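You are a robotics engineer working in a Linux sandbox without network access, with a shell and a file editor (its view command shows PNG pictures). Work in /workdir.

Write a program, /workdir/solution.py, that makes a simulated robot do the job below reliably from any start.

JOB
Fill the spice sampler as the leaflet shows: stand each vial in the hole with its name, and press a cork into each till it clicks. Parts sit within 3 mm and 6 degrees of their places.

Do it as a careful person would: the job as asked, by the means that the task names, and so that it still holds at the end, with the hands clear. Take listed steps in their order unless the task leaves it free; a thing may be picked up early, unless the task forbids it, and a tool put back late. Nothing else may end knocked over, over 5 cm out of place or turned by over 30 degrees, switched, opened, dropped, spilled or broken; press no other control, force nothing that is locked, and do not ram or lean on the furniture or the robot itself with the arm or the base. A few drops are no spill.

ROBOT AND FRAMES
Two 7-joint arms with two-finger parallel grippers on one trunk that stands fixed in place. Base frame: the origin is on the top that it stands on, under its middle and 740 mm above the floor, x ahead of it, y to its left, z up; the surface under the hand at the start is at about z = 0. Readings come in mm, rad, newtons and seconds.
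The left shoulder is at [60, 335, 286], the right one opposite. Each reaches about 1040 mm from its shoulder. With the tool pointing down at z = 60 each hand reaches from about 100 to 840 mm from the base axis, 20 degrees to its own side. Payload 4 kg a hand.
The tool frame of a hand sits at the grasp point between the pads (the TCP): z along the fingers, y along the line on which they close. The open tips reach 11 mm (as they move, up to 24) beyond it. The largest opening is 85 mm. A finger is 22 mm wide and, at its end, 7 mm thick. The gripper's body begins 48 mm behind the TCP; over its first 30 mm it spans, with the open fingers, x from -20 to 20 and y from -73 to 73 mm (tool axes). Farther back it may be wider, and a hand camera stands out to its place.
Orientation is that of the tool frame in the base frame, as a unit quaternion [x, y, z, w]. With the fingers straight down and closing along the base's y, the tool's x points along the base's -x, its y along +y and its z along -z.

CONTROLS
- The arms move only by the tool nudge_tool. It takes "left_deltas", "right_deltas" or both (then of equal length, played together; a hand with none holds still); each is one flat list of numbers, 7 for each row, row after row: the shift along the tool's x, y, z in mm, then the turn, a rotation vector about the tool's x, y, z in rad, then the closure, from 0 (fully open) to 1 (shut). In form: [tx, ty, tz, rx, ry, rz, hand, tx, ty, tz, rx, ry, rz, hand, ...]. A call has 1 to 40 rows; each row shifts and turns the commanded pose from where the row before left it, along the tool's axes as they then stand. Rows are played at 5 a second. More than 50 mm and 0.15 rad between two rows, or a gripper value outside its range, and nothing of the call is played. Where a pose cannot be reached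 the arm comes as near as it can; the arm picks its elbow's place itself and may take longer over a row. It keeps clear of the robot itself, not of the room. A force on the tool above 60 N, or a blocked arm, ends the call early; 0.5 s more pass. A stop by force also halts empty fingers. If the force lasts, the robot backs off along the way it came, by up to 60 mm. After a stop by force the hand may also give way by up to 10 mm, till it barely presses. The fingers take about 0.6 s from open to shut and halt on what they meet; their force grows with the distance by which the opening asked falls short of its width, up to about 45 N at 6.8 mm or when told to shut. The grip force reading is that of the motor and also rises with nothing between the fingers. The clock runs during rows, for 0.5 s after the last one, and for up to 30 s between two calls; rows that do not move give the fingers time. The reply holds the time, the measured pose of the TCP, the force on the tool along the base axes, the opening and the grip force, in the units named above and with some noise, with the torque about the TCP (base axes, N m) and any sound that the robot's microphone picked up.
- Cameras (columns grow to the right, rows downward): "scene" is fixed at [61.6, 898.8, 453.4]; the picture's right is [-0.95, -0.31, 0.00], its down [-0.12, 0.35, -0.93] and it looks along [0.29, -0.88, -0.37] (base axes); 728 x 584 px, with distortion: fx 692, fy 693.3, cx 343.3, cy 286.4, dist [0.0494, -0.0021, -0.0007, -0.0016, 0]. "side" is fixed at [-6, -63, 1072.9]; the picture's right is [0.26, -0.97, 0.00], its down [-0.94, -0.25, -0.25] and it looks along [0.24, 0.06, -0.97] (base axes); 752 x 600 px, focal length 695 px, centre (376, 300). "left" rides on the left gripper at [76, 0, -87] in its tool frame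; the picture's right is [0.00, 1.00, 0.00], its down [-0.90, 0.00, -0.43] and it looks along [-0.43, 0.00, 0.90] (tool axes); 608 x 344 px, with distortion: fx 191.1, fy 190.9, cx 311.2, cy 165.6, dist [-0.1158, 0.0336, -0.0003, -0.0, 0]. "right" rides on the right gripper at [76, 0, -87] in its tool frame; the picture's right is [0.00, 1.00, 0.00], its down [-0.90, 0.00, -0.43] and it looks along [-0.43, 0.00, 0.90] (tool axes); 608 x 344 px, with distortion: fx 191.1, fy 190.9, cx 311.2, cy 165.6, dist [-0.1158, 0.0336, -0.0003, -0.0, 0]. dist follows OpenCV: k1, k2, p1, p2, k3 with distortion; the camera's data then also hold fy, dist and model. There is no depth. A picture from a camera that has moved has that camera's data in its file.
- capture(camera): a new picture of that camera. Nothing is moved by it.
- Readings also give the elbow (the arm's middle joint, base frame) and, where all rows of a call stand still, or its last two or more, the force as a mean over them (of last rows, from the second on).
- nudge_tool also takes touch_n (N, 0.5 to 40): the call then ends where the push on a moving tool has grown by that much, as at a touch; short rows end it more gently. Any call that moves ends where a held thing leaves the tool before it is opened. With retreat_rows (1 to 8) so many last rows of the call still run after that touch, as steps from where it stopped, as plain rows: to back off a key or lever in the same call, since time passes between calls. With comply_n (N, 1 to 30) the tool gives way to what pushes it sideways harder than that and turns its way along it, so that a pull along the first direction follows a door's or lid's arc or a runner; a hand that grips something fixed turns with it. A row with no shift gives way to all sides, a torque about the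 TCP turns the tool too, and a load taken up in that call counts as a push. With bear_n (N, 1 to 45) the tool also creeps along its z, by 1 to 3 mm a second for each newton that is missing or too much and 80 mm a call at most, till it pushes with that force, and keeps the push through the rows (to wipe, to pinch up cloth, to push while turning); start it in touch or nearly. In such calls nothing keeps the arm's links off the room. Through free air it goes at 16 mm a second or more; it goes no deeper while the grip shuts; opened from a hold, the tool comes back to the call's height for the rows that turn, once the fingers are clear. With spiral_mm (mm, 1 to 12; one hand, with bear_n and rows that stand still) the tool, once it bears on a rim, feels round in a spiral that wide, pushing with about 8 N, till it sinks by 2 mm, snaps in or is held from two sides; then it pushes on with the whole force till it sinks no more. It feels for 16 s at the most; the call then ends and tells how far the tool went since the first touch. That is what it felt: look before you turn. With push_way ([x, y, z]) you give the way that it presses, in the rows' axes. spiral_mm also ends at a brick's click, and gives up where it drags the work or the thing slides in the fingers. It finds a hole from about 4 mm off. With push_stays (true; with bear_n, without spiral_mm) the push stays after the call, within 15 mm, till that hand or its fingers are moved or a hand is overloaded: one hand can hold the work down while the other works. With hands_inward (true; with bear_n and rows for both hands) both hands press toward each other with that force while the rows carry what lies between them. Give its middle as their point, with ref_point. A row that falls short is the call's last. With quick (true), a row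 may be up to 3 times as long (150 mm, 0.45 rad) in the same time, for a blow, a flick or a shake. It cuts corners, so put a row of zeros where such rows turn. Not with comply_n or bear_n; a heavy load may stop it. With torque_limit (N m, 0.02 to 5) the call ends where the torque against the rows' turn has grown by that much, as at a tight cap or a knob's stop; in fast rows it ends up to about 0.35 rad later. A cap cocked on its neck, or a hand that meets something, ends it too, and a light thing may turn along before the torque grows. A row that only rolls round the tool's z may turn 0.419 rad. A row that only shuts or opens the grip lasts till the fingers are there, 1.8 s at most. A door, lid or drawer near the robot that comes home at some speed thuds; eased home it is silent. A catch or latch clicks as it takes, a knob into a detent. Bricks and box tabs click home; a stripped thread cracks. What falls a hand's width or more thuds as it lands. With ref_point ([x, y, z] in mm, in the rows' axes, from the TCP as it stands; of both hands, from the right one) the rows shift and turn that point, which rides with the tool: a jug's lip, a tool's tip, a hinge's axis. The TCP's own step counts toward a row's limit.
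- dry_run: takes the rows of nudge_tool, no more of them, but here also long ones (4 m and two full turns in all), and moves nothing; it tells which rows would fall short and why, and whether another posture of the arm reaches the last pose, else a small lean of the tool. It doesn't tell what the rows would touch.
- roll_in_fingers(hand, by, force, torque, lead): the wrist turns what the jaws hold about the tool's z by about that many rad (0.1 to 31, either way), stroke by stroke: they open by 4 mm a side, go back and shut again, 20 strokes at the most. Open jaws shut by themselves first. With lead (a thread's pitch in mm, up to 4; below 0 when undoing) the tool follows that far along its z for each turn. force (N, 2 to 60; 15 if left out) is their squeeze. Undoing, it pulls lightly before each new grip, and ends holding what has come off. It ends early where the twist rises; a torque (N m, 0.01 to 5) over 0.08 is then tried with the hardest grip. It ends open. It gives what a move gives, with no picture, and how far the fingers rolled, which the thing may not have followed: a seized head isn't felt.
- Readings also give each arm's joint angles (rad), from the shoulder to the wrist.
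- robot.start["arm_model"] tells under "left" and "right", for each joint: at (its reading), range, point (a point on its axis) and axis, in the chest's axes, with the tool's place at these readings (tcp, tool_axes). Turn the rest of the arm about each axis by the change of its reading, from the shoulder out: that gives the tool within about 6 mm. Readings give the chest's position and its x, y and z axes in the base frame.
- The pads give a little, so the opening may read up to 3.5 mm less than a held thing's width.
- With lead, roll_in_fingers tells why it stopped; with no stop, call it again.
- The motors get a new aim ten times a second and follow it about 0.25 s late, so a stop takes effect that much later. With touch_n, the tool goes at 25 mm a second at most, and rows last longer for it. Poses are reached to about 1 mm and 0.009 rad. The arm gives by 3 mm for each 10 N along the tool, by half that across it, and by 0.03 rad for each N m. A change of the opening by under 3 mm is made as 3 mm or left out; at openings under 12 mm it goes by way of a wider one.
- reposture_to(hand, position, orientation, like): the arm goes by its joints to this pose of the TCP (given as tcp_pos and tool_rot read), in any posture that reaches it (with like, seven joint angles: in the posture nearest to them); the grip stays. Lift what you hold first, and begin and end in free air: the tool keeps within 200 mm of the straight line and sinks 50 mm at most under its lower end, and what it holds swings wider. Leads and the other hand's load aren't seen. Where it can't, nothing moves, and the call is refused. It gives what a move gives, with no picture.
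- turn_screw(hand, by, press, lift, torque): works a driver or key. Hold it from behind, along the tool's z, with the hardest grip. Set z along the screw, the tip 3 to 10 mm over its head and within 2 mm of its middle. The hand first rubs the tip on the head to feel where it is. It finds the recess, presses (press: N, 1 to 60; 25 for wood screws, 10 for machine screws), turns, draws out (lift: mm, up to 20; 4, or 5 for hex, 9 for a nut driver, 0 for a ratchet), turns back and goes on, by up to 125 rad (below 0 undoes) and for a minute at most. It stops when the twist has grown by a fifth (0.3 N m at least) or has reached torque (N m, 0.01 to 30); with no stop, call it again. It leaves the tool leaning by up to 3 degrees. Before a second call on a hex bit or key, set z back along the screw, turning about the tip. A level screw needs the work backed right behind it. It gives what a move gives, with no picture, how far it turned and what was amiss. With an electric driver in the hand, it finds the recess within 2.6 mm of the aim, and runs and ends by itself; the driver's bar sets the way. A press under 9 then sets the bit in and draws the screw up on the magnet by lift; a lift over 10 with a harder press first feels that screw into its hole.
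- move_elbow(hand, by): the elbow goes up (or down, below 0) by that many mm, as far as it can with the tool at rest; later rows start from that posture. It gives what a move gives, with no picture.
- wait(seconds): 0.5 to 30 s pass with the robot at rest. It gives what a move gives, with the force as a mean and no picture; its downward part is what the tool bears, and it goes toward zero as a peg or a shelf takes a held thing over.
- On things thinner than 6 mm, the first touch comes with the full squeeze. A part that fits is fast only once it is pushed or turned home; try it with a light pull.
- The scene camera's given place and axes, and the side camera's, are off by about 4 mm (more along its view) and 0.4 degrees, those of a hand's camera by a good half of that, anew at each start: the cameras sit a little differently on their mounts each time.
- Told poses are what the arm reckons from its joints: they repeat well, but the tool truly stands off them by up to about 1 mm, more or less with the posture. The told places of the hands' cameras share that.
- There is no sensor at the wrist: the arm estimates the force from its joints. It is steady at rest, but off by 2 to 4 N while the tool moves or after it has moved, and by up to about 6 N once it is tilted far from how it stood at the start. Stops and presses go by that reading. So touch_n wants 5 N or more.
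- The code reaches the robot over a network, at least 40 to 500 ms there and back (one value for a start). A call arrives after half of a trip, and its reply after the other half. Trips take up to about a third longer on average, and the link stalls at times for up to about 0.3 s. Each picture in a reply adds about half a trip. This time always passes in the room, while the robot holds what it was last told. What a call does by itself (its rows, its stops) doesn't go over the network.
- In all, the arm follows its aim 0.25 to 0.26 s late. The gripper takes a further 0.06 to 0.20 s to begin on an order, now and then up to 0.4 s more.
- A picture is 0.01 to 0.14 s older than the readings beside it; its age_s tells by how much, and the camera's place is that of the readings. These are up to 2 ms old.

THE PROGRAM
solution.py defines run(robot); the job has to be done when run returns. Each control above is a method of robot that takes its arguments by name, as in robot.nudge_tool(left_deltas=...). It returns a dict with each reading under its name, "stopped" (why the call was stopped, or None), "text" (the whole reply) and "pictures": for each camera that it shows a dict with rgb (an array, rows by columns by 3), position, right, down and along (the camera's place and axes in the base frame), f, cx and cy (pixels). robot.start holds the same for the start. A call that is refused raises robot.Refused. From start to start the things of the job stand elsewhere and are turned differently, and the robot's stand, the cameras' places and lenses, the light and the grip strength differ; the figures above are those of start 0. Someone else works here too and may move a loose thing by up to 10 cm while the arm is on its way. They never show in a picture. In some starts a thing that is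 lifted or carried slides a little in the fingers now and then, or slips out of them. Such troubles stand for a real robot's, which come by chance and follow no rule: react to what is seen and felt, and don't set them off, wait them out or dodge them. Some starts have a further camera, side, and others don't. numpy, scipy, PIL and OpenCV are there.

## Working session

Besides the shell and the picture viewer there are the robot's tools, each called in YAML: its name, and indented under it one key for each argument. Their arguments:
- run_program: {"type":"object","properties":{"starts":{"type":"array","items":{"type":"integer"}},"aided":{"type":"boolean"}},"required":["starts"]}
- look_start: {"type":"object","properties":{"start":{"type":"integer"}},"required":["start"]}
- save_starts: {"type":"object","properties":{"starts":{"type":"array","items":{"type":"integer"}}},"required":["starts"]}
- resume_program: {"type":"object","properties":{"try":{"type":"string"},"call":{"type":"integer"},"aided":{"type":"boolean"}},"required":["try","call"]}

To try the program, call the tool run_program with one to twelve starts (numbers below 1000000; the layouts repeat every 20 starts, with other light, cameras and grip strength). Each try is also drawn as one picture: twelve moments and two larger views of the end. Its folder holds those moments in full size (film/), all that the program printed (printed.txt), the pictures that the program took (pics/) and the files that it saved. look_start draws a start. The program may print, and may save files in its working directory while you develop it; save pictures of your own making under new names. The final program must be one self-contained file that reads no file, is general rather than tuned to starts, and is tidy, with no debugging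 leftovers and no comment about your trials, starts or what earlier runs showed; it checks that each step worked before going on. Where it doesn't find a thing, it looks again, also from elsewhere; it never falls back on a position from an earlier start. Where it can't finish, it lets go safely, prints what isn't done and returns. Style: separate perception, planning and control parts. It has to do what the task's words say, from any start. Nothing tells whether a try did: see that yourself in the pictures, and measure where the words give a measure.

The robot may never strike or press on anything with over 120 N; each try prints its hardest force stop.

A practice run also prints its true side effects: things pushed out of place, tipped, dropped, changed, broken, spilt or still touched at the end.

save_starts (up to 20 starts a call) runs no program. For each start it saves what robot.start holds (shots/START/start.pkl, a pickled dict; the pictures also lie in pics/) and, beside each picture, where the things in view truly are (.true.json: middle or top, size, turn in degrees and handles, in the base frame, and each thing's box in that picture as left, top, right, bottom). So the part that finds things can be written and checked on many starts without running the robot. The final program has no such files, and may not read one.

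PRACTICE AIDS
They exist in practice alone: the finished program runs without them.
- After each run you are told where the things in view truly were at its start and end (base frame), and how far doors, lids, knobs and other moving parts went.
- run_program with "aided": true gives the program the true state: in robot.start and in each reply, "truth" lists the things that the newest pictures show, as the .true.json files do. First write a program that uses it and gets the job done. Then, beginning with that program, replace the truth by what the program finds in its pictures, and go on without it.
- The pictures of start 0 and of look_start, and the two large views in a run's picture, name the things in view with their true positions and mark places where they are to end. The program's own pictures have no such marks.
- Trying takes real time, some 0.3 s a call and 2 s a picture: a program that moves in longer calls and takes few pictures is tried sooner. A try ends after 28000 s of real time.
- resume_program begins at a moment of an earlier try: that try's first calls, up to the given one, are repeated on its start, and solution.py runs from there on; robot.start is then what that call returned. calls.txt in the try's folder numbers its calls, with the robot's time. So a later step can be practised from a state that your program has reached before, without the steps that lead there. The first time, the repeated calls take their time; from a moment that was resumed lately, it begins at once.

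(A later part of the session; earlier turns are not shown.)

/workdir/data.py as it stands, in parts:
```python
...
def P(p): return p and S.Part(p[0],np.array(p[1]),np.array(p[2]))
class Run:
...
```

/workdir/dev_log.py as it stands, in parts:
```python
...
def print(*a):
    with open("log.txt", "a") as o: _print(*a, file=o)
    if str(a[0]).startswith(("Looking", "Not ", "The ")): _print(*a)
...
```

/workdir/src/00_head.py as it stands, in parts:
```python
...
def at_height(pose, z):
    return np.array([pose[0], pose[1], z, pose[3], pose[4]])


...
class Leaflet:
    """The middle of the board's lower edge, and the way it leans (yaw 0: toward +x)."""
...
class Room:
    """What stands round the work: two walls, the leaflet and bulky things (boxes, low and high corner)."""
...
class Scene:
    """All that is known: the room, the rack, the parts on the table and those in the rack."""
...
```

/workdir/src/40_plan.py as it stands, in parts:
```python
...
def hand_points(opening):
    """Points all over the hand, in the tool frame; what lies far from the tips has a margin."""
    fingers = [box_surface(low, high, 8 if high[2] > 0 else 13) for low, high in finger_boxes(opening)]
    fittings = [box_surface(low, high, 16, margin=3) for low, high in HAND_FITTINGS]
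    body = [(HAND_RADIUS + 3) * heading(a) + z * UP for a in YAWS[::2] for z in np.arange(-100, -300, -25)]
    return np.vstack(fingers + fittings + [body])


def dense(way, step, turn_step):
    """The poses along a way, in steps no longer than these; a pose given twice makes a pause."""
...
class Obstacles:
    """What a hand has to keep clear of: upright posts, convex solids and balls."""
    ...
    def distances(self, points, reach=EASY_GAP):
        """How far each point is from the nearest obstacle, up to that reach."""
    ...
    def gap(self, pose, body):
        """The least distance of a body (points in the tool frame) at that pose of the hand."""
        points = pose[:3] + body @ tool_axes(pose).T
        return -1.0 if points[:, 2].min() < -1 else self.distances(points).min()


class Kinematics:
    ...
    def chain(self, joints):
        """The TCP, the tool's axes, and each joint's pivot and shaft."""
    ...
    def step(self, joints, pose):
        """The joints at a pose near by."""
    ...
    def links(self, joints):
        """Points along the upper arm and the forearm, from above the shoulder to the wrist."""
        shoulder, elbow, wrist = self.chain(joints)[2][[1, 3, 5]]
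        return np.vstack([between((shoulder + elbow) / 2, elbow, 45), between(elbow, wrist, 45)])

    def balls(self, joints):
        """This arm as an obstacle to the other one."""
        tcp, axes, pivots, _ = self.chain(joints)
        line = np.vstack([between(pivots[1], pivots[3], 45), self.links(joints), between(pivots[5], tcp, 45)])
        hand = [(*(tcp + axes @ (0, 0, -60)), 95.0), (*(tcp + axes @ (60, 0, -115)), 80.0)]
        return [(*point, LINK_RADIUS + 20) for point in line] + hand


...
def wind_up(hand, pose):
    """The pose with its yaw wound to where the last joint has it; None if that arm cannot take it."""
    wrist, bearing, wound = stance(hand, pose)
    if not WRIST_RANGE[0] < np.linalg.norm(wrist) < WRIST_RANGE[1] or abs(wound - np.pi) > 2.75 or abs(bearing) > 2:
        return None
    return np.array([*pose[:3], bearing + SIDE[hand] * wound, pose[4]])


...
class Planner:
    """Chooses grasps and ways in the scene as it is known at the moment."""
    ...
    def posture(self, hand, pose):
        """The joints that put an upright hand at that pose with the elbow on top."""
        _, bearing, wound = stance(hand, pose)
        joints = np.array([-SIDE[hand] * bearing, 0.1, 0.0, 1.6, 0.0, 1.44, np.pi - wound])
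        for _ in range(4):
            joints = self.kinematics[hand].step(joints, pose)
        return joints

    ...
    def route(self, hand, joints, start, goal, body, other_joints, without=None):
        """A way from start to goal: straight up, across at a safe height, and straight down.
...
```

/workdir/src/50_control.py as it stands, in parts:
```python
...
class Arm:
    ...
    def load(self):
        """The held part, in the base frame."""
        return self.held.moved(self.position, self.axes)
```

run_program:
  starts: [20,21,22,23,24,25,26,27,28,29,30,31]
  aided: true

```text
start 20: the program ran to its end; ended at 596 s after 376 calls; force stops 0; side effects: none; picture: runs/010_start20/film.png
truly, at the start (base frame, mm): fennel vial middle [419.0, 153.0, 44.0], turned -19.0 degrees; cardamom vial middle [242.0, 405.0, 44.0], turned 4.0 degrees; cacao vial middle [514.0, 433.0, 44.0], turned -49.0 degrees; hibiscus vial middle [432.0, 74.0, 44.0], turned 126.0 degrees; cinnamon vial middle [265.0, 106.0, 44.0], turned -144.0 degrees; chilli vial middle [471.0, 340.0, 44.0], turned 154.0 degrees; pea flower vial middle [394.0, 221.0, 44.0], turned -98.0 degrees; vial cork middle [432.0, -248.0, 13.0], turned -80.0 degrees; vial cork middle [575.0, -195.0, 13.0], turned -153.0 degrees; vial cork middle [214.0, -205.0, 13.0], turned 141.0 degrees; vial cork middle [465.0, -358.0, 13.0], turned -173.0 degrees; vial cork middle [393.0, -31.0, 13.0], turned 167.0 degrees; vial cork middle [391.0, -348.0, 13.0], turned 58.0 degrees; vial cork middle [213.0, -369.0, 13.0], turned 49.0 degrees; leaflet middle [635.0, 75.0, 133.0], turned -86.0 degrees; lemongrass canister middle [682.0, -360.0, 72.0], turned -95.0 degrees
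truly, at the end (base frame, mm): fennel vial middle [335.0, 204.0, 52.0], turned -19.0 degrees; cardamom vial middle [335.0, 157.0, 52.0], turned -26.0 degrees; cacao vial middle [334.0, 108.0, 52.0], turned -64.0 degrees; hibiscus vial middle [335.0, 61.0, 52.0], turned 129.0 degrees; cinnamon vial middle [335.0, 12.0, 52.0], turned 171.0 degrees; chilli vial middle [335.0, -36.0, 52.0], turned 139.0 degrees; pea flower vial middle [335.0, -84.0, 52.0], turned -157.0 degrees; vial cork middle [334.0, 108.0, 97.0], turned -80.0 degrees; vial cork middle [335.0, 61.0, 97.0], turned -153.0 degrees; vial cork middle [335.0, 157.0, 97.0], turned 140.0 degrees; vial cork middle [335.0, -36.0, 97.0], turned -172.0 degrees; vial cork middle [335.0, 204.0, 97.0], turned 122.0 degrees; vial cork middle [335.0, 12.0, 97.0], turned 58.0 degrees; vial cork middle [335.0, -84.0, 97.0], turned 49.0 degrees; chamomile canister middle [677.0, -470.0, 72.0], turned -78.0 degrees; lemongrass canister middle [682.0, -360.0, 72.0], turned -95.0 degrees
The sampler is filled and corked.

start 21: the simulator could not run this start; take another

start 22: the program ran to its end; ended at 586 s after 388 calls; force stops 0; side effects: none; picture: runs/010_start22/film.png
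truly, at the start (base frame, mm): fennel vial middle [381.0, 95.0, 44.0], turned -145.0 degrees; cardamom vial middle [462.0, 286.0, 44.0], turned -100.0 degrees; cacao vial middle [424.0, 24.0, 44.0], turned -81.0 degrees; hibiscus vial middle [267.0, 249.0, 44.0], turned -43.0 degrees; cinnamon vial middle [386.0, 229.0, 44.0], turned 169.0 degrees; chilli vial middle [285.0, 339.0, 44.0], turned -89.0 degrees; pea flower vial middle [478.0, 230.0, 44.0], turned 3.0 degrees; vial cork middle [408.0, -82.0, 13.0], turned -55.0 degrees; vial cork middle [405.0, -149.0, 13.0], turned 30.0 degrees; vial cork middle [255.0, -146.0, 13.0], turned 177.0 degrees; vial cork middle [408.0, -352.0, 13.0], turned -112.0 degrees; vial cork middle [391.0, -283.0, 13.0], turned -10.0 degrees; vial cork middle [444.0, -428.0, 13.0], turned -114.0 degrees; vial cork middle [245.0, -246.0, 13.0], turned -142.0 degrees; lemongrass canister middle [682.0, -410.0, 72.0], turned -95.0 degrees; leaflet middle [638.0, 10.0, 133.0], turned -90.0 degrees
truly, at the end (base frame, mm): fennel vial middle [335.0, 154.0, 52.0], turned -145.0 degrees; cardamom vial middle [335.0, 106.0, 52.0], turned -100.0 degrees; cacao vial middle [335.0, 59.0, 52.0], turned -81.0 degrees; hibiscus vial middle [335.0, 10.0, 52.0], turned -43.0 degrees; cinnamon vial middle [335.0, -38.0, 52.0], turned 170.0 degrees; chilli vial middle [336.0, -86.0, 52.0], turned -74.0 degrees; pea flower vial middle [336.0, -134.0, 52.0], turned 2.0 degrees; vial cork middle [335.0, 154.0, 97.0], turned -85.0 degrees; vial cork middle [335.0, 106.0, 97.0], turned 59.0 degrees; vial cork middle [335.0, 59.0, 97.0], turned -139.0 degrees; vial cork middle [336.0, -86.0, 97.0], turned -112.0 degrees; vial cork middle [335.0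, -38.0, 97.0], turned -11.0 degrees; vial cork middle [336.0, -134.0, 97.0], turned -115.0 degrees; vial cork middle [335.0, 10.0, 97.0], turned -141.0 degrees; chamomile canister middle [677.0, -520.0, 72.0], turned -78.0 degrees; lemongrass canister middle [682.0, -410.0, 72.0], turned -95.0 degrees
The sampler is filled and corked.

start 23: the program ran to its end; ended at 753 s after 427 calls; force stops 0; side effects: none; picture: runs/010_start23/film.png
truly, at the start (base frame, mm): fennel vial middle [390.0, 23.0, 44.0], turned 26.0 degrees; cardamom vial middle [419.0, -123.0, 44.0], turned -101.0 degrees; cacao vial middle [211.0, 37.0, 44.0], turned 141.0 degrees; hibiscus vial middle [404.0, 97.0, 44.0], turned -11.0 degrees; cinnamon vial middle [422.0, -40.0, 44.0], turned -137.0 degrees; chilli vial middle [472.0, 114.0, 44.0], turned -178.0 degrees; pea flower vial middle [424.0, 219.0, 44.0], turned 143.0 degrees; vial cork middle [265.0, -266.0, 13.0], turned -130.0 degrees; vial cork middle [188.0, -122.0, 13.0], turned 46.0 degrees; vial cork middle [239.0, -30.0, 13.0], turned 58.0 degrees; vial cork middle [282.0, -423.0, 13.0], turned 31.0 degrees; vial cork middle [456.0, -251.0, 13.0], turned -125.0 degrees; vial cork middle [256.0, -518.0, 13.0], turned -153.0 degrees; vial cork middle [344.0, -365.0, 13.0], turned -19.0 degrees; lemongrass canister middle [682.0, -460.0, 72.0], turned -95.0 degrees; leaflet middle [638.0, -40.0, 133.0], turned -90.0 degrees
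truly, at the end (base frame, mm): fennel vial middle [335.0, 105.0, 52.0], turned 26.0 degrees; cardamom vial middle [335.0, 56.0, 52.0], turned -102.0 degrees; cacao vial middle [335.0, 8.0, 52.0], turned 141.0 degrees; hibiscus vial middle [335.0, -40.0, 52.0], turned -56.0 degrees; cinnamon vial middle [335.0, -87.0, 52.0], turned -137.0 degrees; chilli vial middle [335.0, -135.0, 52.0], turned -178.0 degrees; pea flower vial middle [335.0, -183.0, 52.0], turned 143.0 degrees; vial cork middle [335.0, 8.0, 97.0], turned -131.0 degrees; vial cork middle [335.0, 56.0, 97.0], turned 45.0 degrees; vial cork middle [335.0, 105.0, 97.0], turned 43.0 degrees; vial cork middle [335.0, -135.0, 97.0], turned 61.0 degrees; vial cork middle [335.0, -40.0, 97.0], turned -124.0 degrees; vial cork middle [335.0, -183.0, 97.0], turned 87.0 degrees; vial cork middle [335.0, -87.0, 97.0], turned -16.0 degrees; lemongrass canister middle [682.0, -460.0, 72.0], turned -95.0 degrees; chamomile canister middle [677.0, -570.0, 72.0], turned -78.0 degrees
Looking again: the cork is not where it was.
The sampler is filled and corked.

start 24: the program ran to its end; ended at 644 s after 382 calls; force stops 0; side effects: none; picture: runs/010_start24/film.png
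truly, at the start (base frame, mm): fennel vial middle [339.0, 247.0, 44.0], turned 133.0 degrees; cardamom vial middle [266.0, 172.0, 44.0], turned 27.0 degrees; cacao vial middle [219.0, 252.0, 44.0], turned 77.0 degrees; hibiscus vial middle [201.0, 320.0, 44.0], turned 180.0 degrees; cinnamon vial middle [385.0, -180.0, 44.0], turned -173.0 degrees; chilli vial middle [99.0, 155.0, 44.0], turned 153.0 degrees; pea flower vial middle [372.0, 155.0, 44.0], turned -54.0 degrees; vial cork middle [466.0, -176.0, 13.0], turned -57.0 degrees; vial cork middle [257.0, -75.0, 13.0], turned -100.0 degrees; vial cork middle [389.0, -550.0, 13.0], turned 160.0 degrees; vial cork middle [219.0, -338.0, 13.0], turned 139.0 degrees; vial cork middle [582.0, -452.0, 13.0], turned -123.0 degrees; vial cork middle [485.0, -8.0, 13.0], turned -88.0 degrees; vial cork middle [477.0, -270.0, 13.0], turned -41.0 degrees; leaflet middle [633.0, -31.0, 133.0], turned -91.0 degrees
truly, at the end (base frame, mm): fennel vial middle [335.0, 54.0, 52.0], turned 133.0 degrees; cardamom vial middle [335.0, 7.0, 52.0], turned 27.0 degrees; cacao vial middle [335.0, -42.0, 52.0], turned 77.0 degrees; hibiscus vial middle [335.0, -90.0, 52.0], turned 179.0 degrees; cinnamon vial middle [335.0, -138.0, 52.0], turned -173.0 degrees; chilli vial middle [335.0, -186.0, 52.0], turned 152.0 degrees; pea flower vial middle [335.0, -234.0, 52.0], turned -55.0 degrees; vial cork middle [335.0, 7.0, 97.0], turned -57.0 degrees; vial cork middle [335.0, 54.0, 97.0], turned -146.0 degrees; vial cork middle [335.0, -186.0, 97.0], turned 159.0 degrees; vial cork middle [335.0, -90.0, 97.0], turned 138.0 degrees; vial cork middle [335.0, -234.0, 97.0], turned -93.0 degrees; vial cork middle [335.0, -138.0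, 97.0], turned -88.0 degrees; vial cork middle [335.0, -42.0, 97.0], turned -40.0 degrees; lemongrass canister middle [682.0, -510.0, 72.0], turned -95.0 degrees; chamomile canister middle [677.0, -620.0, 72.0], turned -78.0 degrees
The sampler is filled and corked.

start 25: the program ran to its end; ended at 665 s after 442 calls; force stops 0; side effects: none; picture: runs/010_start25/film.png
truly, at the start (base frame, mm): fennel vial middle [313.0, 271.0, 44.0], turned -51.0 degrees; cardamom vial middle [313.0, 351.0, 44.0], turned -32.0 degrees; cacao vial middle [274.0, 154.0, 44.0], turned -119.0 degrees; hibiscus vial middle [188.0, 217.0, 44.0], turned 39.0 degrees; cinnamon vial middle [139.0, 119.0, 44.0], turned 38.0 degrees; chilli vial middle [371.0, 44.0, 44.0], turned -117.0 degrees; pea flower vial middle [435.0, 195.0, 44.0], turned 20.0 degrees; vial cork middle [151.0, -326.0, 13.0], turned -88.0 degrees; vial cork middle [207.0, -375.0, 13.0], turned -14.0 degrees; vial cork middle [377.0, -315.0, 13.0], turned -90.0 degrees; vial cork middle [469.0, -386.0, 13.0], turned 105.0 degrees; vial cork middle [402.0, -71.0, 13.0], turned -22.0 degrees; vial cork middle [339.0, -229.0, 13.0], turned 64.0 degrees; vial cork middle [186.0, -197.0, 13.0], turned 60.0 degrees; leaflet middle [566.0, -111.0, 133.0], turned -94.0 degrees; lemongrass canister middle [632.0, -510.0, 72.0], turned -95.0 degrees
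truly, at the end (base frame, mm): fennel vial middle [285.0, 54.0, 52.0], turned -54.0 degrees; cardamom vial middle [285.0, 6.0, 52.0], turned -47.0 degrees; cacao vial middle [285.0, -42.0, 52.0], turned -120.0 degrees; hibiscus vial middle [286.0, -90.0, 52.0], turned 39.0 degrees; cinnamon vial middle [285.0, -138.0, 52.0], turned 38.0 degrees; chilli vial middle [285.0, -186.0, 52.0], turned -102.0 degrees; pea flower vial middle [285.0, -234.0, 52.0], turned 18.0 degrees; vial cork middle [285.0, -138.0, 97.0], turned -133.0 degrees; vial cork middle [285.0, -186.0, 97.0], turned 17.0 degrees; vial cork middle [286.0, -90.0, 97.0], turned -91.0 degrees; vial cork middle [285.0, -234.0, 97.0], turned 121.0 degrees; vial cork middle [285.0, 54.0, 97.0], turned -22.0 degrees; vial cork middle [285.0, 6.0, 97.0], turned 109.0 degrees; vial cork middle [285.0, -42.0, 97.0], turned 56.0 degrees; lemongrass canister middle [632.0, -510.0, 72.0], turned -95.0 degrees; chamomile canister middle [627.0, -620.0, 72.0], turned -78.0 degrees
Looking again: the part slipped out of the fingers.
The sampler is filled and corked.

start 26: the program ran to its end; ended at 602 s after 384 calls; force stops 0; side effects: none; picture: runs/010_start26/film.png
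truly, at the start (base frame, mm): fennel vial middle [246.0, 298.0, 44.0], turned 68.0 degrees; cardamom vial middle [333.0, 174.0, 44.0], turned -73.0 degrees; cacao vial middle [403.0, 181.0, 44.0], turned -109.0 degrees; hibiscus vial middle [339.0, 60.0, 44.0], turned 118.0 degrees; cinnamon vial middle [210.0, 207.0, 44.0], turned -124.0 degrees; chilli vial middle [332.0, 265.0, 44.0], turned 23.0 degrees; pea flower vial middle [186.0, 26.0, 44.0], turned -39.0 degrees; vial cork middle [143.0, -169.0, 13.0], turned 161.0 degrees; vial cork middle [335.0, 7.0, 13.0], turned 88.0 degrees; vial cork middle [408.0, 0.0, 13.0], turned -22.0 degrees; vial cork middle [173.0, -287.0, 13.0], turned -91.0 degrees; vial cork middle [379.0, -94.0, 13.0], turned 24.0 degrees; vial cork middle [435.0, -107.0, 13.0], turned 69.0 degrees; vial cork middle [428.0, -165.0, 13.0], turned 85.0 degrees; leaflet middle [595.0, 47.0, 133.0], turned -91.0 degrees; lemongrass canister middle [632.0, -360.0, 72.0], turned -95.0 degrees
truly, at the end (base frame, mm): fennel vial middle [285.0, 205.0, 52.0], turned 68.0 degrees; cardamom vial middle [285.0, 156.0, 52.0], turned -88.0 degrees; cacao vial middle [285.0, 108.0, 52.0], turned -108.0 degrees; hibiscus vial middle [285.0, 60.0, 52.0], turned 118.0 degrees; cinnamon vial middle [286.0, 12.0, 52.0], turned -169.0 degrees; chilli vial middle [285.0, -36.0, 52.0], turned 22.0 degrees; pea flower vial middle [285.0, -84.0, 52.0], turned -40.0 degrees; vial cork middle [285.0, -36.0, 97.0], turned 161.0 degrees; vial cork middle [285.0, 205.0, 97.0], turned 41.0 degrees; vial cork middle [285.0, 156.0, 97.0], turned -22.0 degrees; vial cork middle [285.0, -84.0, 97.0], turned -90.0 degrees; vial cork middle [285.0, 108.0, 97.0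], turned 37.0 degrees; vial cork middle [285.0, 60.0, 97.0], turned 70.0 degrees; vial cork middle [286.0, 12.0, 97.0], turned 85.0 degrees; chamomile canister middle [627.0, -470.0, 72.0], turned -78.0 degrees; lemongrass canister middle [632.0, -360.0, 72.0], turned -95.0 degrees
The sampler is filled and corked.

start 27: the program ran to its end; ended at 662 s after 440 calls; force stops 0; side effects: none; picture: runs/010_start27/film.png
truly, at the start (base frame, mm): fennel vial middle [281.0, 252.0, 44.0], turned -52.0 degrees; cardamom vial middle [237.0, -54.0, 44.0], turned 24.0 degrees; cacao vial middle [373.0, 234.0, 44.0], turned 129.0 degrees; hibiscus vial middle [169.0, 145.0, 44.0], turned 24.0 degrees; cinnamon vial middle [202.0, 246.0, 44.0], turned 138.0 degrees; chilli vial middle [433.0, 310.0, 44.0], turned 52.0 degrees; pea flower vial middle [418.0, 369.0, 44.0], turned -55.0 degrees; vial cork middle [460.0, -391.0, 13.0], turned -18.0 degrees; vial cork middle [442.0, -127.0, 13.0], turned 84.0 degrees; vial cork middle [130.0, -272.0, 13.0], turned 71.0 degrees; vial cork middle [443.0, -213.0, 13.0], turned -57.0 degrees; vial cork middle [157.0, 29.0, 13.0], turned 86.0 degrees; vial cork middle [297.0, -313.0, 13.0], turned 76.0 degrees; vial cork middle [354.0, -450.0, 13.0], turned -90.0 degrees; leaflet middle [638.0, -40.0, 133.0], turned -90.0 degrees
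truly, at the end (base frame, mm): fennel vial middle [335.0, 104.0, 52.0], turned -53.0 degrees; cardamom vial middle [335.0, 56.0, 52.0], turned 25.0 degrees; cacao vial middle [335.0, 9.0, 52.0], turned 130.0 degrees; hibiscus vial middle [335.0, -40.0, 52.0], turned 24.0 degrees; cinnamon vial middle [335.0, -88.0, 52.0], turned 137.0 degrees; chilli vial middle [335.0, -136.0, 52.0], turned 51.0 degrees; pea flower vial middle [335.0, -183.0, 52.0], turned -70.0 degrees; vial cork middle [335.0, -136.0, 97.0], turned -18.0 degrees; vial cork middle [335.0, 104.0, 97.0], turned 82.0 degrees; vial cork middle [335.0, -88.0, 97.0], turned 72.0 degrees; vial cork middle [335.0, 56.0, 97.0], turned -57.0 degrees; vial cork middle [335.0, 9.0, 97.0], turned 86.0 degrees; vial cork middle [335.0, -40.0, 97.0], turned 76.0 degrees; vial cork middle [335.0, -183.0, 97.0], turned -77.0 degrees; lemongrass canister middle [682.0, -460.0, 72.0], turned -95.0 degrees; chamomile canister middle [677.0, -570.0, 72.0], turned -78.0 degrees
Looking again: the cork is not where it was.
The sampler is filled and corked.

start 28: the program ran to its end; ended at 612 s after 379 calls; force stops 0; side effects: none; picture: runs/010_start28/film.png
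truly, at the start (base frame, mm): fennel vial middle [134.0, 277.0, 44.0], turned -92.0 degrees; cardamom vial middle [402.0, 209.0, 44.0], turned 52.0 degrees; cacao vial middle [83.0, 206.0, 44.0], turned -107.0 degrees; hibiscus vial middle [326.0, -114.0, 44.0], turned -12.0 degrees; cinnamon vial middle [25.0, 251.0, 44.0], turned -87.0 degrees; chilli vial middle [160.0, 424.0, 44.0], turned 74.0 degrees; pea flower vial middle [490.0, 260.0, 44.0], turned -37.0 degrees; vial cork middle [70.0, -78.0, 13.0], turned 141.0 degrees; vial cork middle [380.0, -71.0, 13.0], turned -78.0 degrees; vial cork middle [332.0, 47.0, 13.0], turned 2.0 degrees; vial cork middle [438.0, -338.0, 13.0], turned 111.0 degrees; vial cork middle [294.0, -315.0, 13.0], turned -129.0 degrees; vial cork middle [295.0, -28.0, 13.0], turned 67.0 degrees; vial cork middle [152.0, -155.0, 13.0], turned -179.0 degrees; leaflet middle [544.0, 8.0, 133.0], turned -91.0 degrees; lemongrass canister middle [582.0, -410.0, 72.0], turned -95.0 degrees
truly, at the end (base frame, mm): fennel vial middle [235.0, 154.0, 52.0], turned -109.0 degrees; cardamom vial middle [236.0, 106.0, 52.0], turned 52.0 degrees; cacao vial middle [236.0, 58.0, 52.0], turned -18.0 degrees; hibiscus vial middle [234.0, 10.0, 52.0], turned -12.0 degrees; cinnamon vial middle [235.0, -38.0, 52.0], turned -26.0 degrees; chilli vial middle [235.0, -86.0, 52.0], turned -16.0 degrees; pea flower vial middle [235.0, -133.0, 52.0], turned -37.0 degrees; vial cork middle [235.0, -38.0, 97.0], turned 143.0 degrees; vial cork middle [234.0, 10.0, 97.0], turned -79.0 degrees; vial cork middle [236.0, 106.0, 97.0], turned 2.0 degrees; vial cork middle [235.0, -133.0, 97.0], turned 111.0 degrees; vial cork middle [235.0, -86.0,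 97.0], turned -130.0 degrees; vial cork middle [235.0, 154.0, 97.0], turned 36.0 degrees; vial cork middle [236.0, 58.0, 97.0], turned 150.0 degrees; chamomile canister middle [577.0, -520.0, 72.0], turned -78.0 degrees; lemongrass canister middle [582.0, -410.0, 72.0], turned -95.0 degrees
The sampler is filled and corked.

start 29: the simulator could not run this start; take another

start 30: the program ran to its end; ended at 665 s after 385 calls; force stops 0; side effects: none; picture: runs/010_start30/film.png
truly, at the start (base frame, mm): fennel vial middle [425.0, 267.0, 44.0], turned 133.0 degrees; cardamom vial middle [394.0, -128.0, 44.0], turned 52.0 degrees; cacao vial middle [491.0, 327.0, 44.0], turned 26.0 degrees; hibiscus vial middle [496.0, 116.0, 44.0], turned 61.0 degrees; cinnamon vial middle [352.0, 395.0, 44.0], turned 143.0 degrees; chilli vial middle [485.0, -33.0, 44.0], turned -10.0 degrees; pea flower vial middle [263.0, 46.0, 44.0], turned 79.0 degrees; vial cork middle [432.0, -252.0, 13.0], turned -23.0 degrees; vial cork middle [395.0, -414.0, 13.0], turned -126.0 degrees; vial cork middle [483.0, -127.0, 13.0], turned -174.0 degrees; vial cork middle [126.0, -161.0, 13.0], turned -128.0 degrees; vial cork middle [480.0, -419.0, 13.0], turned -130.0 degrees; vial cork middle [207.0, 60.0, 13.0], turned 168.0 degrees; vial cork middle [189.0, -222.0, 13.0], turned -21.0 degrees; leaflet middle [644.0, -21.0, 133.0], turned -92.0 degrees
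truly, at the end (base frame, mm): fennel vial middle [336.0, 104.0, 52.0], turned 133.0 degrees; cardamom vial middle [336.0, 56.0, 52.0], turned 52.0 degrees; cacao vial middle [335.0, 9.0, 52.0], turned 26.0 degrees; hibiscus vial middle [335.0, -40.0, 52.0], turned 61.0 degrees; cinnamon vial middle [335.0, -88.0, 52.0], turned 128.0 degrees; chilli vial middle [335.0, -135.0, 52.0], turned -10.0 degrees; pea flower vial middle [335.0, -183.0, 52.0], turned 109.0 degrees; vial cork middle [335.0, 9.0, 97.0], turned -23.0 degrees; vial cork middle [335.0, -135.0, 97.0], turned -125.0 degrees; vial cork middle [336.0, 56.0, 97.0], turned -172.0 degrees; vial cork middle [335.0, -88.0, 97.0], turned -128.0 degrees; vial cork middle [335.0, -183.0, 97.0], turned -129.0 degrees; vial cork middle [336.0, 104.0, 97.0], turned 168.0 degrees; vial cork middle [335.0, -40.0, 97.0], turned -22.0 degrees; lemongrass canister middle [682.0, -460.0, 72.0], turned -95.0 degrees; chamomile canister middle [677.0, -570.0, 72.0], turned -78.0 degrees
The sampler is filled and corked.

start 31: the program ran to its end; ended at 289 s after 145 calls; force stops 0; side effects: none; picture: runs/010_start31/film.png
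truly, at the start (base frame, mm): fennel vial middle [221.0, 431.0, 44.0], turned 112.0 degrees; cardamom vial middle [388.0, -174.0, 44.0], turned -65.0 degrees; cacao vial middle [383.0, 530.0, 44.0], turned 127.0 degrees; hibiscus vial middle [139.0, 247.0, 44.0], turned -40.0 degrees; cinnamon vial middle [198.0, 309.0, 44.0], turned -99.0 degrees; chilli vial middle [446.0, 385.0, 44.0], turned -37.0 degrees; pea flower vial middle [483.0, 133.0, 44.0], turned -95.0 degrees; vial cork middle [463.0, -206.0, 13.0], turned 12.0 degrees; vial cork middle [173.0, -183.0, 13.0], turned 62.0 degrees; vial cork middle [553.0, -219.0, 13.0], turned 79.0 degrees; vial cork middle [441.0, 35.0, 13.0], turned -149.0 degrees; vial cork middle [413.0, -309.0, 13.0], turned -167.0 degrees; vial cork middle [383.0, 69.0, 13.0], turned -163.0 degrees; vial cork middle [268.0, -193.0, 13.0], turned -170.0 degrees; leaflet middle [630.0, 67.0, 133.0], turned -90.0 degrees
truly, at the end (base frame, mm): fennel vial middle [335.0, 205.0, 52.0], turned 112.0 degrees; cardamom vial middle [334.0, 156.0, 52.0], turned -65.0 degrees; cacao vial middle [335.0, 108.0, 52.0], turned 82.0 degrees; hibiscus vial middle [335.0, 59.0, 52.0], turned -40.0 degrees; cinnamon vial middle [198.0, 309.0, 44.0], turned -99.0 degrees; chilli vial middle [446.0, 385.0, 44.0], turned -37.0 degrees; pea flower vial middle [483.0, 133.0, 44.0], turned -95.0 degrees; vial cork middle [463.0, -206.0, 13.0], turned 12.0 degrees; vial cork middle [173.0, -183.0, 13.0], turned 62.0 degrees; vial cork middle [553.0, -219.0, 13.0], turned 79.0 degrees; vial cork middle [441.0, 35.0, 13.0], turned -149.0 degrees; vial cork middle [413.0, -309.0, 13.0], turned -167.0 degrees; vial cork middle [383.0, 69.0, 13.0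], turned -163.0 degrees; vial cork middle [268.0, -193.0, 13.0], turned -170.0 degrees; chamomile canister middle [677.0, -470.0, 72.0], turned -78.0 degrees; lemongrass canister middle [682.0, -360.0, 72.0], turned -95.0 degrees
Looking again: there is no way to carry the cinnamon there.
Looking again: there is no way to carry the cinnamon there.
Looking again: there is no way to carry the cinnamon there.
Looking again: there is no way to carry the cinnamon there.
Looking again: there is no way to carry the cinnamon there.
Looking again: there is no way to carry the cinnamon there.
Looking again: there is no way to carry the cinnamon there.
Looking again: there is no way to carry the cinnamon there.
Looking again: there is no way to carry the cinnamon there.
Looking again: there is no way to carry the cinnamon there.
Looking again: there is no way to carry the cinnamon there.
Looking again: there is no way to carry the cinnamon there.
Not finished, since a step failed again and again. Left to do: vials not in their holes: cinnamon, chilli, pea flower; corks not clicked: 7.
```

```bash
cd /workdir && grep -n -A14 "^PICK cinnamon" runs/010_start31/log.txt | cut -c1-250 | head -50; tail -5 runs/010_start31/log.txt | cut -c1-200; tail -8 runs/010_start31/calls.txt | cut -c1-250
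```

```text
94:PICK cinnamon [198.  309.5   0. ] [0.0, 0.0, 1.0] right grip [-75.   0.] release [-90.   0.] to [335.5  11.8   8. ] q [1.0, 0.53, 0.32, 1.76, -0.56, 0.9, -1.42]
95-  t=254 n28 r go<pick [197.5 309.2 149.3] w42.5 F[0.6, 0.9, 1.0]  
96-REFIT n28 cinnamon 1 from [198.  309.5  44. ] [0.0, 0.0, 1.0] to (array([197.5, 309.2,  44. ]), [0.0, 0.0, 1.0], 0.32)
97-  t=257 n29 r go<pick [197.6 309.1 149.4] w42.5 F[0.6, 0.9, 0.9]  
98-  t=260 n29 r feel_to<pick [196.4 309.3  81.7] w42.5 F[0.5, -1.2, 1.4]  
99-REFIT n29 cinnamon 1 from [197.5 309.2  44. ] [0.0, 0.0, 1.0] to (array([197.8, 309.2,  44. ]), [0.0, 0.0, 1.0], 0.35)
100-  t=263 n30 r shut<pick [196.4 309.5  82.2] w29.6 F[0.5, -1.3, 1.6]  
101-  t=265 n30 r go<rise [197.  308.9 207. ] w29.6 F[0.3, 1.3, -0.4] load [197.1 308.1 124.2] 
102-Looking again: there is no way to carry the cinnamon there.
103-Looking again: there is no way to carry the cinnamon there.
104-Looking again: there is no way to carry the cinnamon there.
105-Looking again: there is no way to carry the cinnamon there.
106-Looking again: there is no way to carry the cinnamon there.
107-Looking again: there is no way to carry the cinnamon there.
108-Looking again: there is no way to carry the cinnamon there.
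  t=278 n30 r feel_to<stand_clear [196.8 309.2  86.6] w29.6 F[1.3, -1.0, 0.7] load [196.9 308.6   3.8] 
  t=280 n30 r feel_to<stand_clear [197.  309.9  82.1] w29.6 F[1.0, -1.5, 1.3] load [197.1 309.1  -0.7] stopped in row 4 (right hand): the force on the tool changed by as much as was asked; the 
  t=281 n30 r open_to<let_go [197.  309.9  82. ] w41.7 F[1.1, -1.1, 1.0]  
  t=283 n30 r go<rise [197.3 308.6 147.3] w41.7 F[-1.0, -1.4, -0.7]  
  t=288 n30 r go<travel [ 419.4 -430.9  337.8] w41.7 F[0.8, -0.3, 1.3]  
138 263.1 s nudge_tool
139 265.3 s nudge_tool
140 277.5 s nudge_tool
141 279.6 s nudge_tool
142 281.4 s nudge_tool
143 283.0 s nudge_tool
144 283.6 s dry_run
145 288.5 s nudge_tool
```

```bash
cd /workdir && grep -E "^(RACK|ROOM)" runs/010_start31/log.txt | cut -c1-420; grep -n " l go<travel" runs/010_start31/log.txt | tail -2; grep "^PICK" runs/010_start31/log.txt | cut -c1-220; ls runs/010_start31; head -3 runs/010_start31/calls.txt; ls shots
```

```text
RACK Rack(x=np.float64(335.53950122755214), y=np.float64(59.797789961728355), yaw=np.float64(-8.497423261392681e-05), names=('fennel', 'cardamom', 'cacao', 'hibiscus', 'cinnamon', 'chilli', 'pea flower')) 
ROOM Room(right_wall=np.float64(-544.0), back_wall=np.float64(752.0), left_edge=np.float64(664.0), leaflet=Leaflet(x=np.float64(540.0), y=np.float64(68.0), yaw=np.float64(0.0)), boxes=((array([ 636., -544.,    0.]), array([ 752., -428.,  150.])), (array([ 640., -544.,    0.]), array([ 752., -312.,  150.])))) 
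48:  t=131 n19 l go<travel [420.2 480.2 339.2] w42.5 F[0.8, -1.7, -1.3]  
79:  t=211 n25 l go<travel [420.5 480.3 339.9] w42.5 F[1.1, 1.0, 0.6]  
PICK fennel [221.5 431.    0. ] [0.0, 0.0, 1.0] left grip [180. -15.] release [180. -15.] to [335.6 203.8   8. ] q [-0.5, 0.19, -0.13, 1.54, 0.03, 1.4, 1.94]
PICK cardamom [ 389.  -174.2    0. ] [0.0, 0.0, 1.0] right grip [-120.    0.] release [-120.    0.] to [335.5 155.8   8. ] q [-0.51, 0.17, -0.3, 1.58, 0.05, 1.4, 1.78]
PICK cacao [383.8 529.8   0. ] [0.0, 0.0, 1.0] left grip [165.   0.] release [120.   0.] to [335.5 107.8   8. ] q [-0.66, 0.21, -0.33, 1.53, 0.07, 1.41, 1.9]
PICK hibiscus [140.8 246.    0. ] [0.0, 0.0, 1.0] right grip [-240.  -15.] release [-240.  -15.] to [335.5  59.8   8. ] q [-0.46, 0.17, -0.22, 1.58, 0.04, 1.4, 1.8]
PICK cinnamon [198.  309.5   0. ] [0.0, 0.0, 1.0] right grip [-75.   0.] release [-90.   0.] to [335.5  11.8   8. ] q [1.0, 0.53, 0.32, 1.76, -0.56, 0.9, -1.42]
calls.txt
film
film.png
log.txt
looks.jsonl
pics
printed.txt
solution.py
1 1.1 s nudge_tool
2 14.8 s reposture_to
3 18.1 s reposture_to
0
1
10
11
12
13
14
15
16
17
18
19
2
3
4
5
6
7
8
9
```

View /workdir/runs/010_start31/film.png

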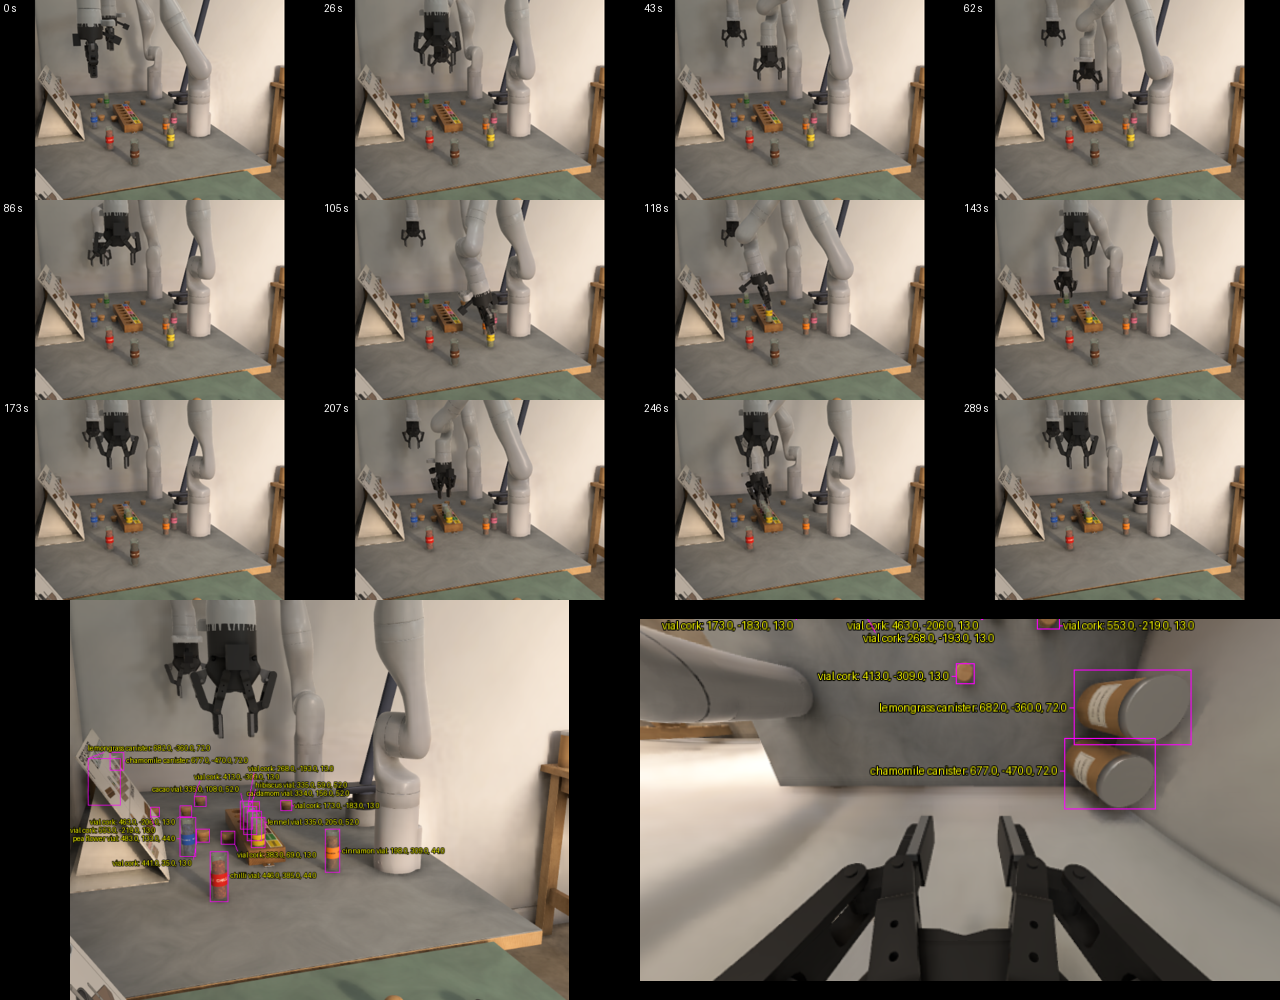

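```bash
cd /workdir && cat > t31.py <<'EOF'
from data import *
import pickle
r=Run('runs/010_start31'); st=pickle.load(open('shots/11/start.pkl','rb'))
room=S.Room(-544,752,664,S.Leaflet(540,68,0),((np.array([636,-544,0.]),np.array([752,-312,150.])),))
l=r.L[-1]; sc=S.Scene(room,r.rack,[P(p) for p in l['loose']],[P(p) for p in l['placed']])
part=[p for p in sc.loose if p.name=='cinnamon'][0]; sc.loose.remove(part)
pl=S.Planner(st,sc); q=np.array([1.0, 0.53, 0.32, 1.76, -0.56, 0.9, -1.42])
ql=pl.posture('left',np.array([420,480,340,np.pi/2,0])); print(ql)
ql2=np.array([-0.66, 0.21, -0.33, 1.53, 0.07, 1.41, 1.9])
k=pl.kinematics['right']; tcp,ax,_,_=k.chain(q); print(tcp)
start=np.array([*tcp,np.radians(-240),np.radians(-15)]); g=np.array([197,309,207,np.radians(-75),0])
for p in S.dense([start,S.at_height(start,207),g],30,.1): q=k.step(q,p)
print(q,k.limits.T, k.chain(q)[2][[1,3,5]])
for qq in (ql,ql2):
    ob=S.Obstacles(sc,None,pl.kinematics['left'].balls(qq))
    print('gap',ob.gap(g,S.hand_points(30)),ob.gap(g,S.hand_points(42)),'links',ob.distances(k.links(q),200).round())
    goal=S.wind_up('right',np.array([335,12,90,np.radians(-90),0]))
    print(pl.route('right',q,g,goal,S.hand_points(30),qq))
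EOF
python t31.py
```

```text
[-0.39  0.19  0.    1.54 -0.    1.41  1.97]
[336.08  59.93 149.87]
[ 1.3   0.95 -0.19  0.68  0.16  1.52  0.41] [[-2.99 -2.14 -2.99  0.09 -2.99 -1.98 -2.99]
 [ 2.99  2.14  2.99  2.47  2.99  1.98  2.99]] [[  65.38 -331.36  285.8 ]
 [ 156.62   -2.38  531.74]
 [ 197.09  309.05  516.5 ]]
gap -5.253851446460153 -5.253851446460153 links [113. 147. 181. 192. 199. 200. 200. 200. 200. 166. 126.  90.  59.  38.]
None
gap -3.962005563604606 -3.962005563604606 links [113. 147. 181. 192. 199. 200. 200. 200. 200. 179. 140. 103.  71.  48.]
None
```

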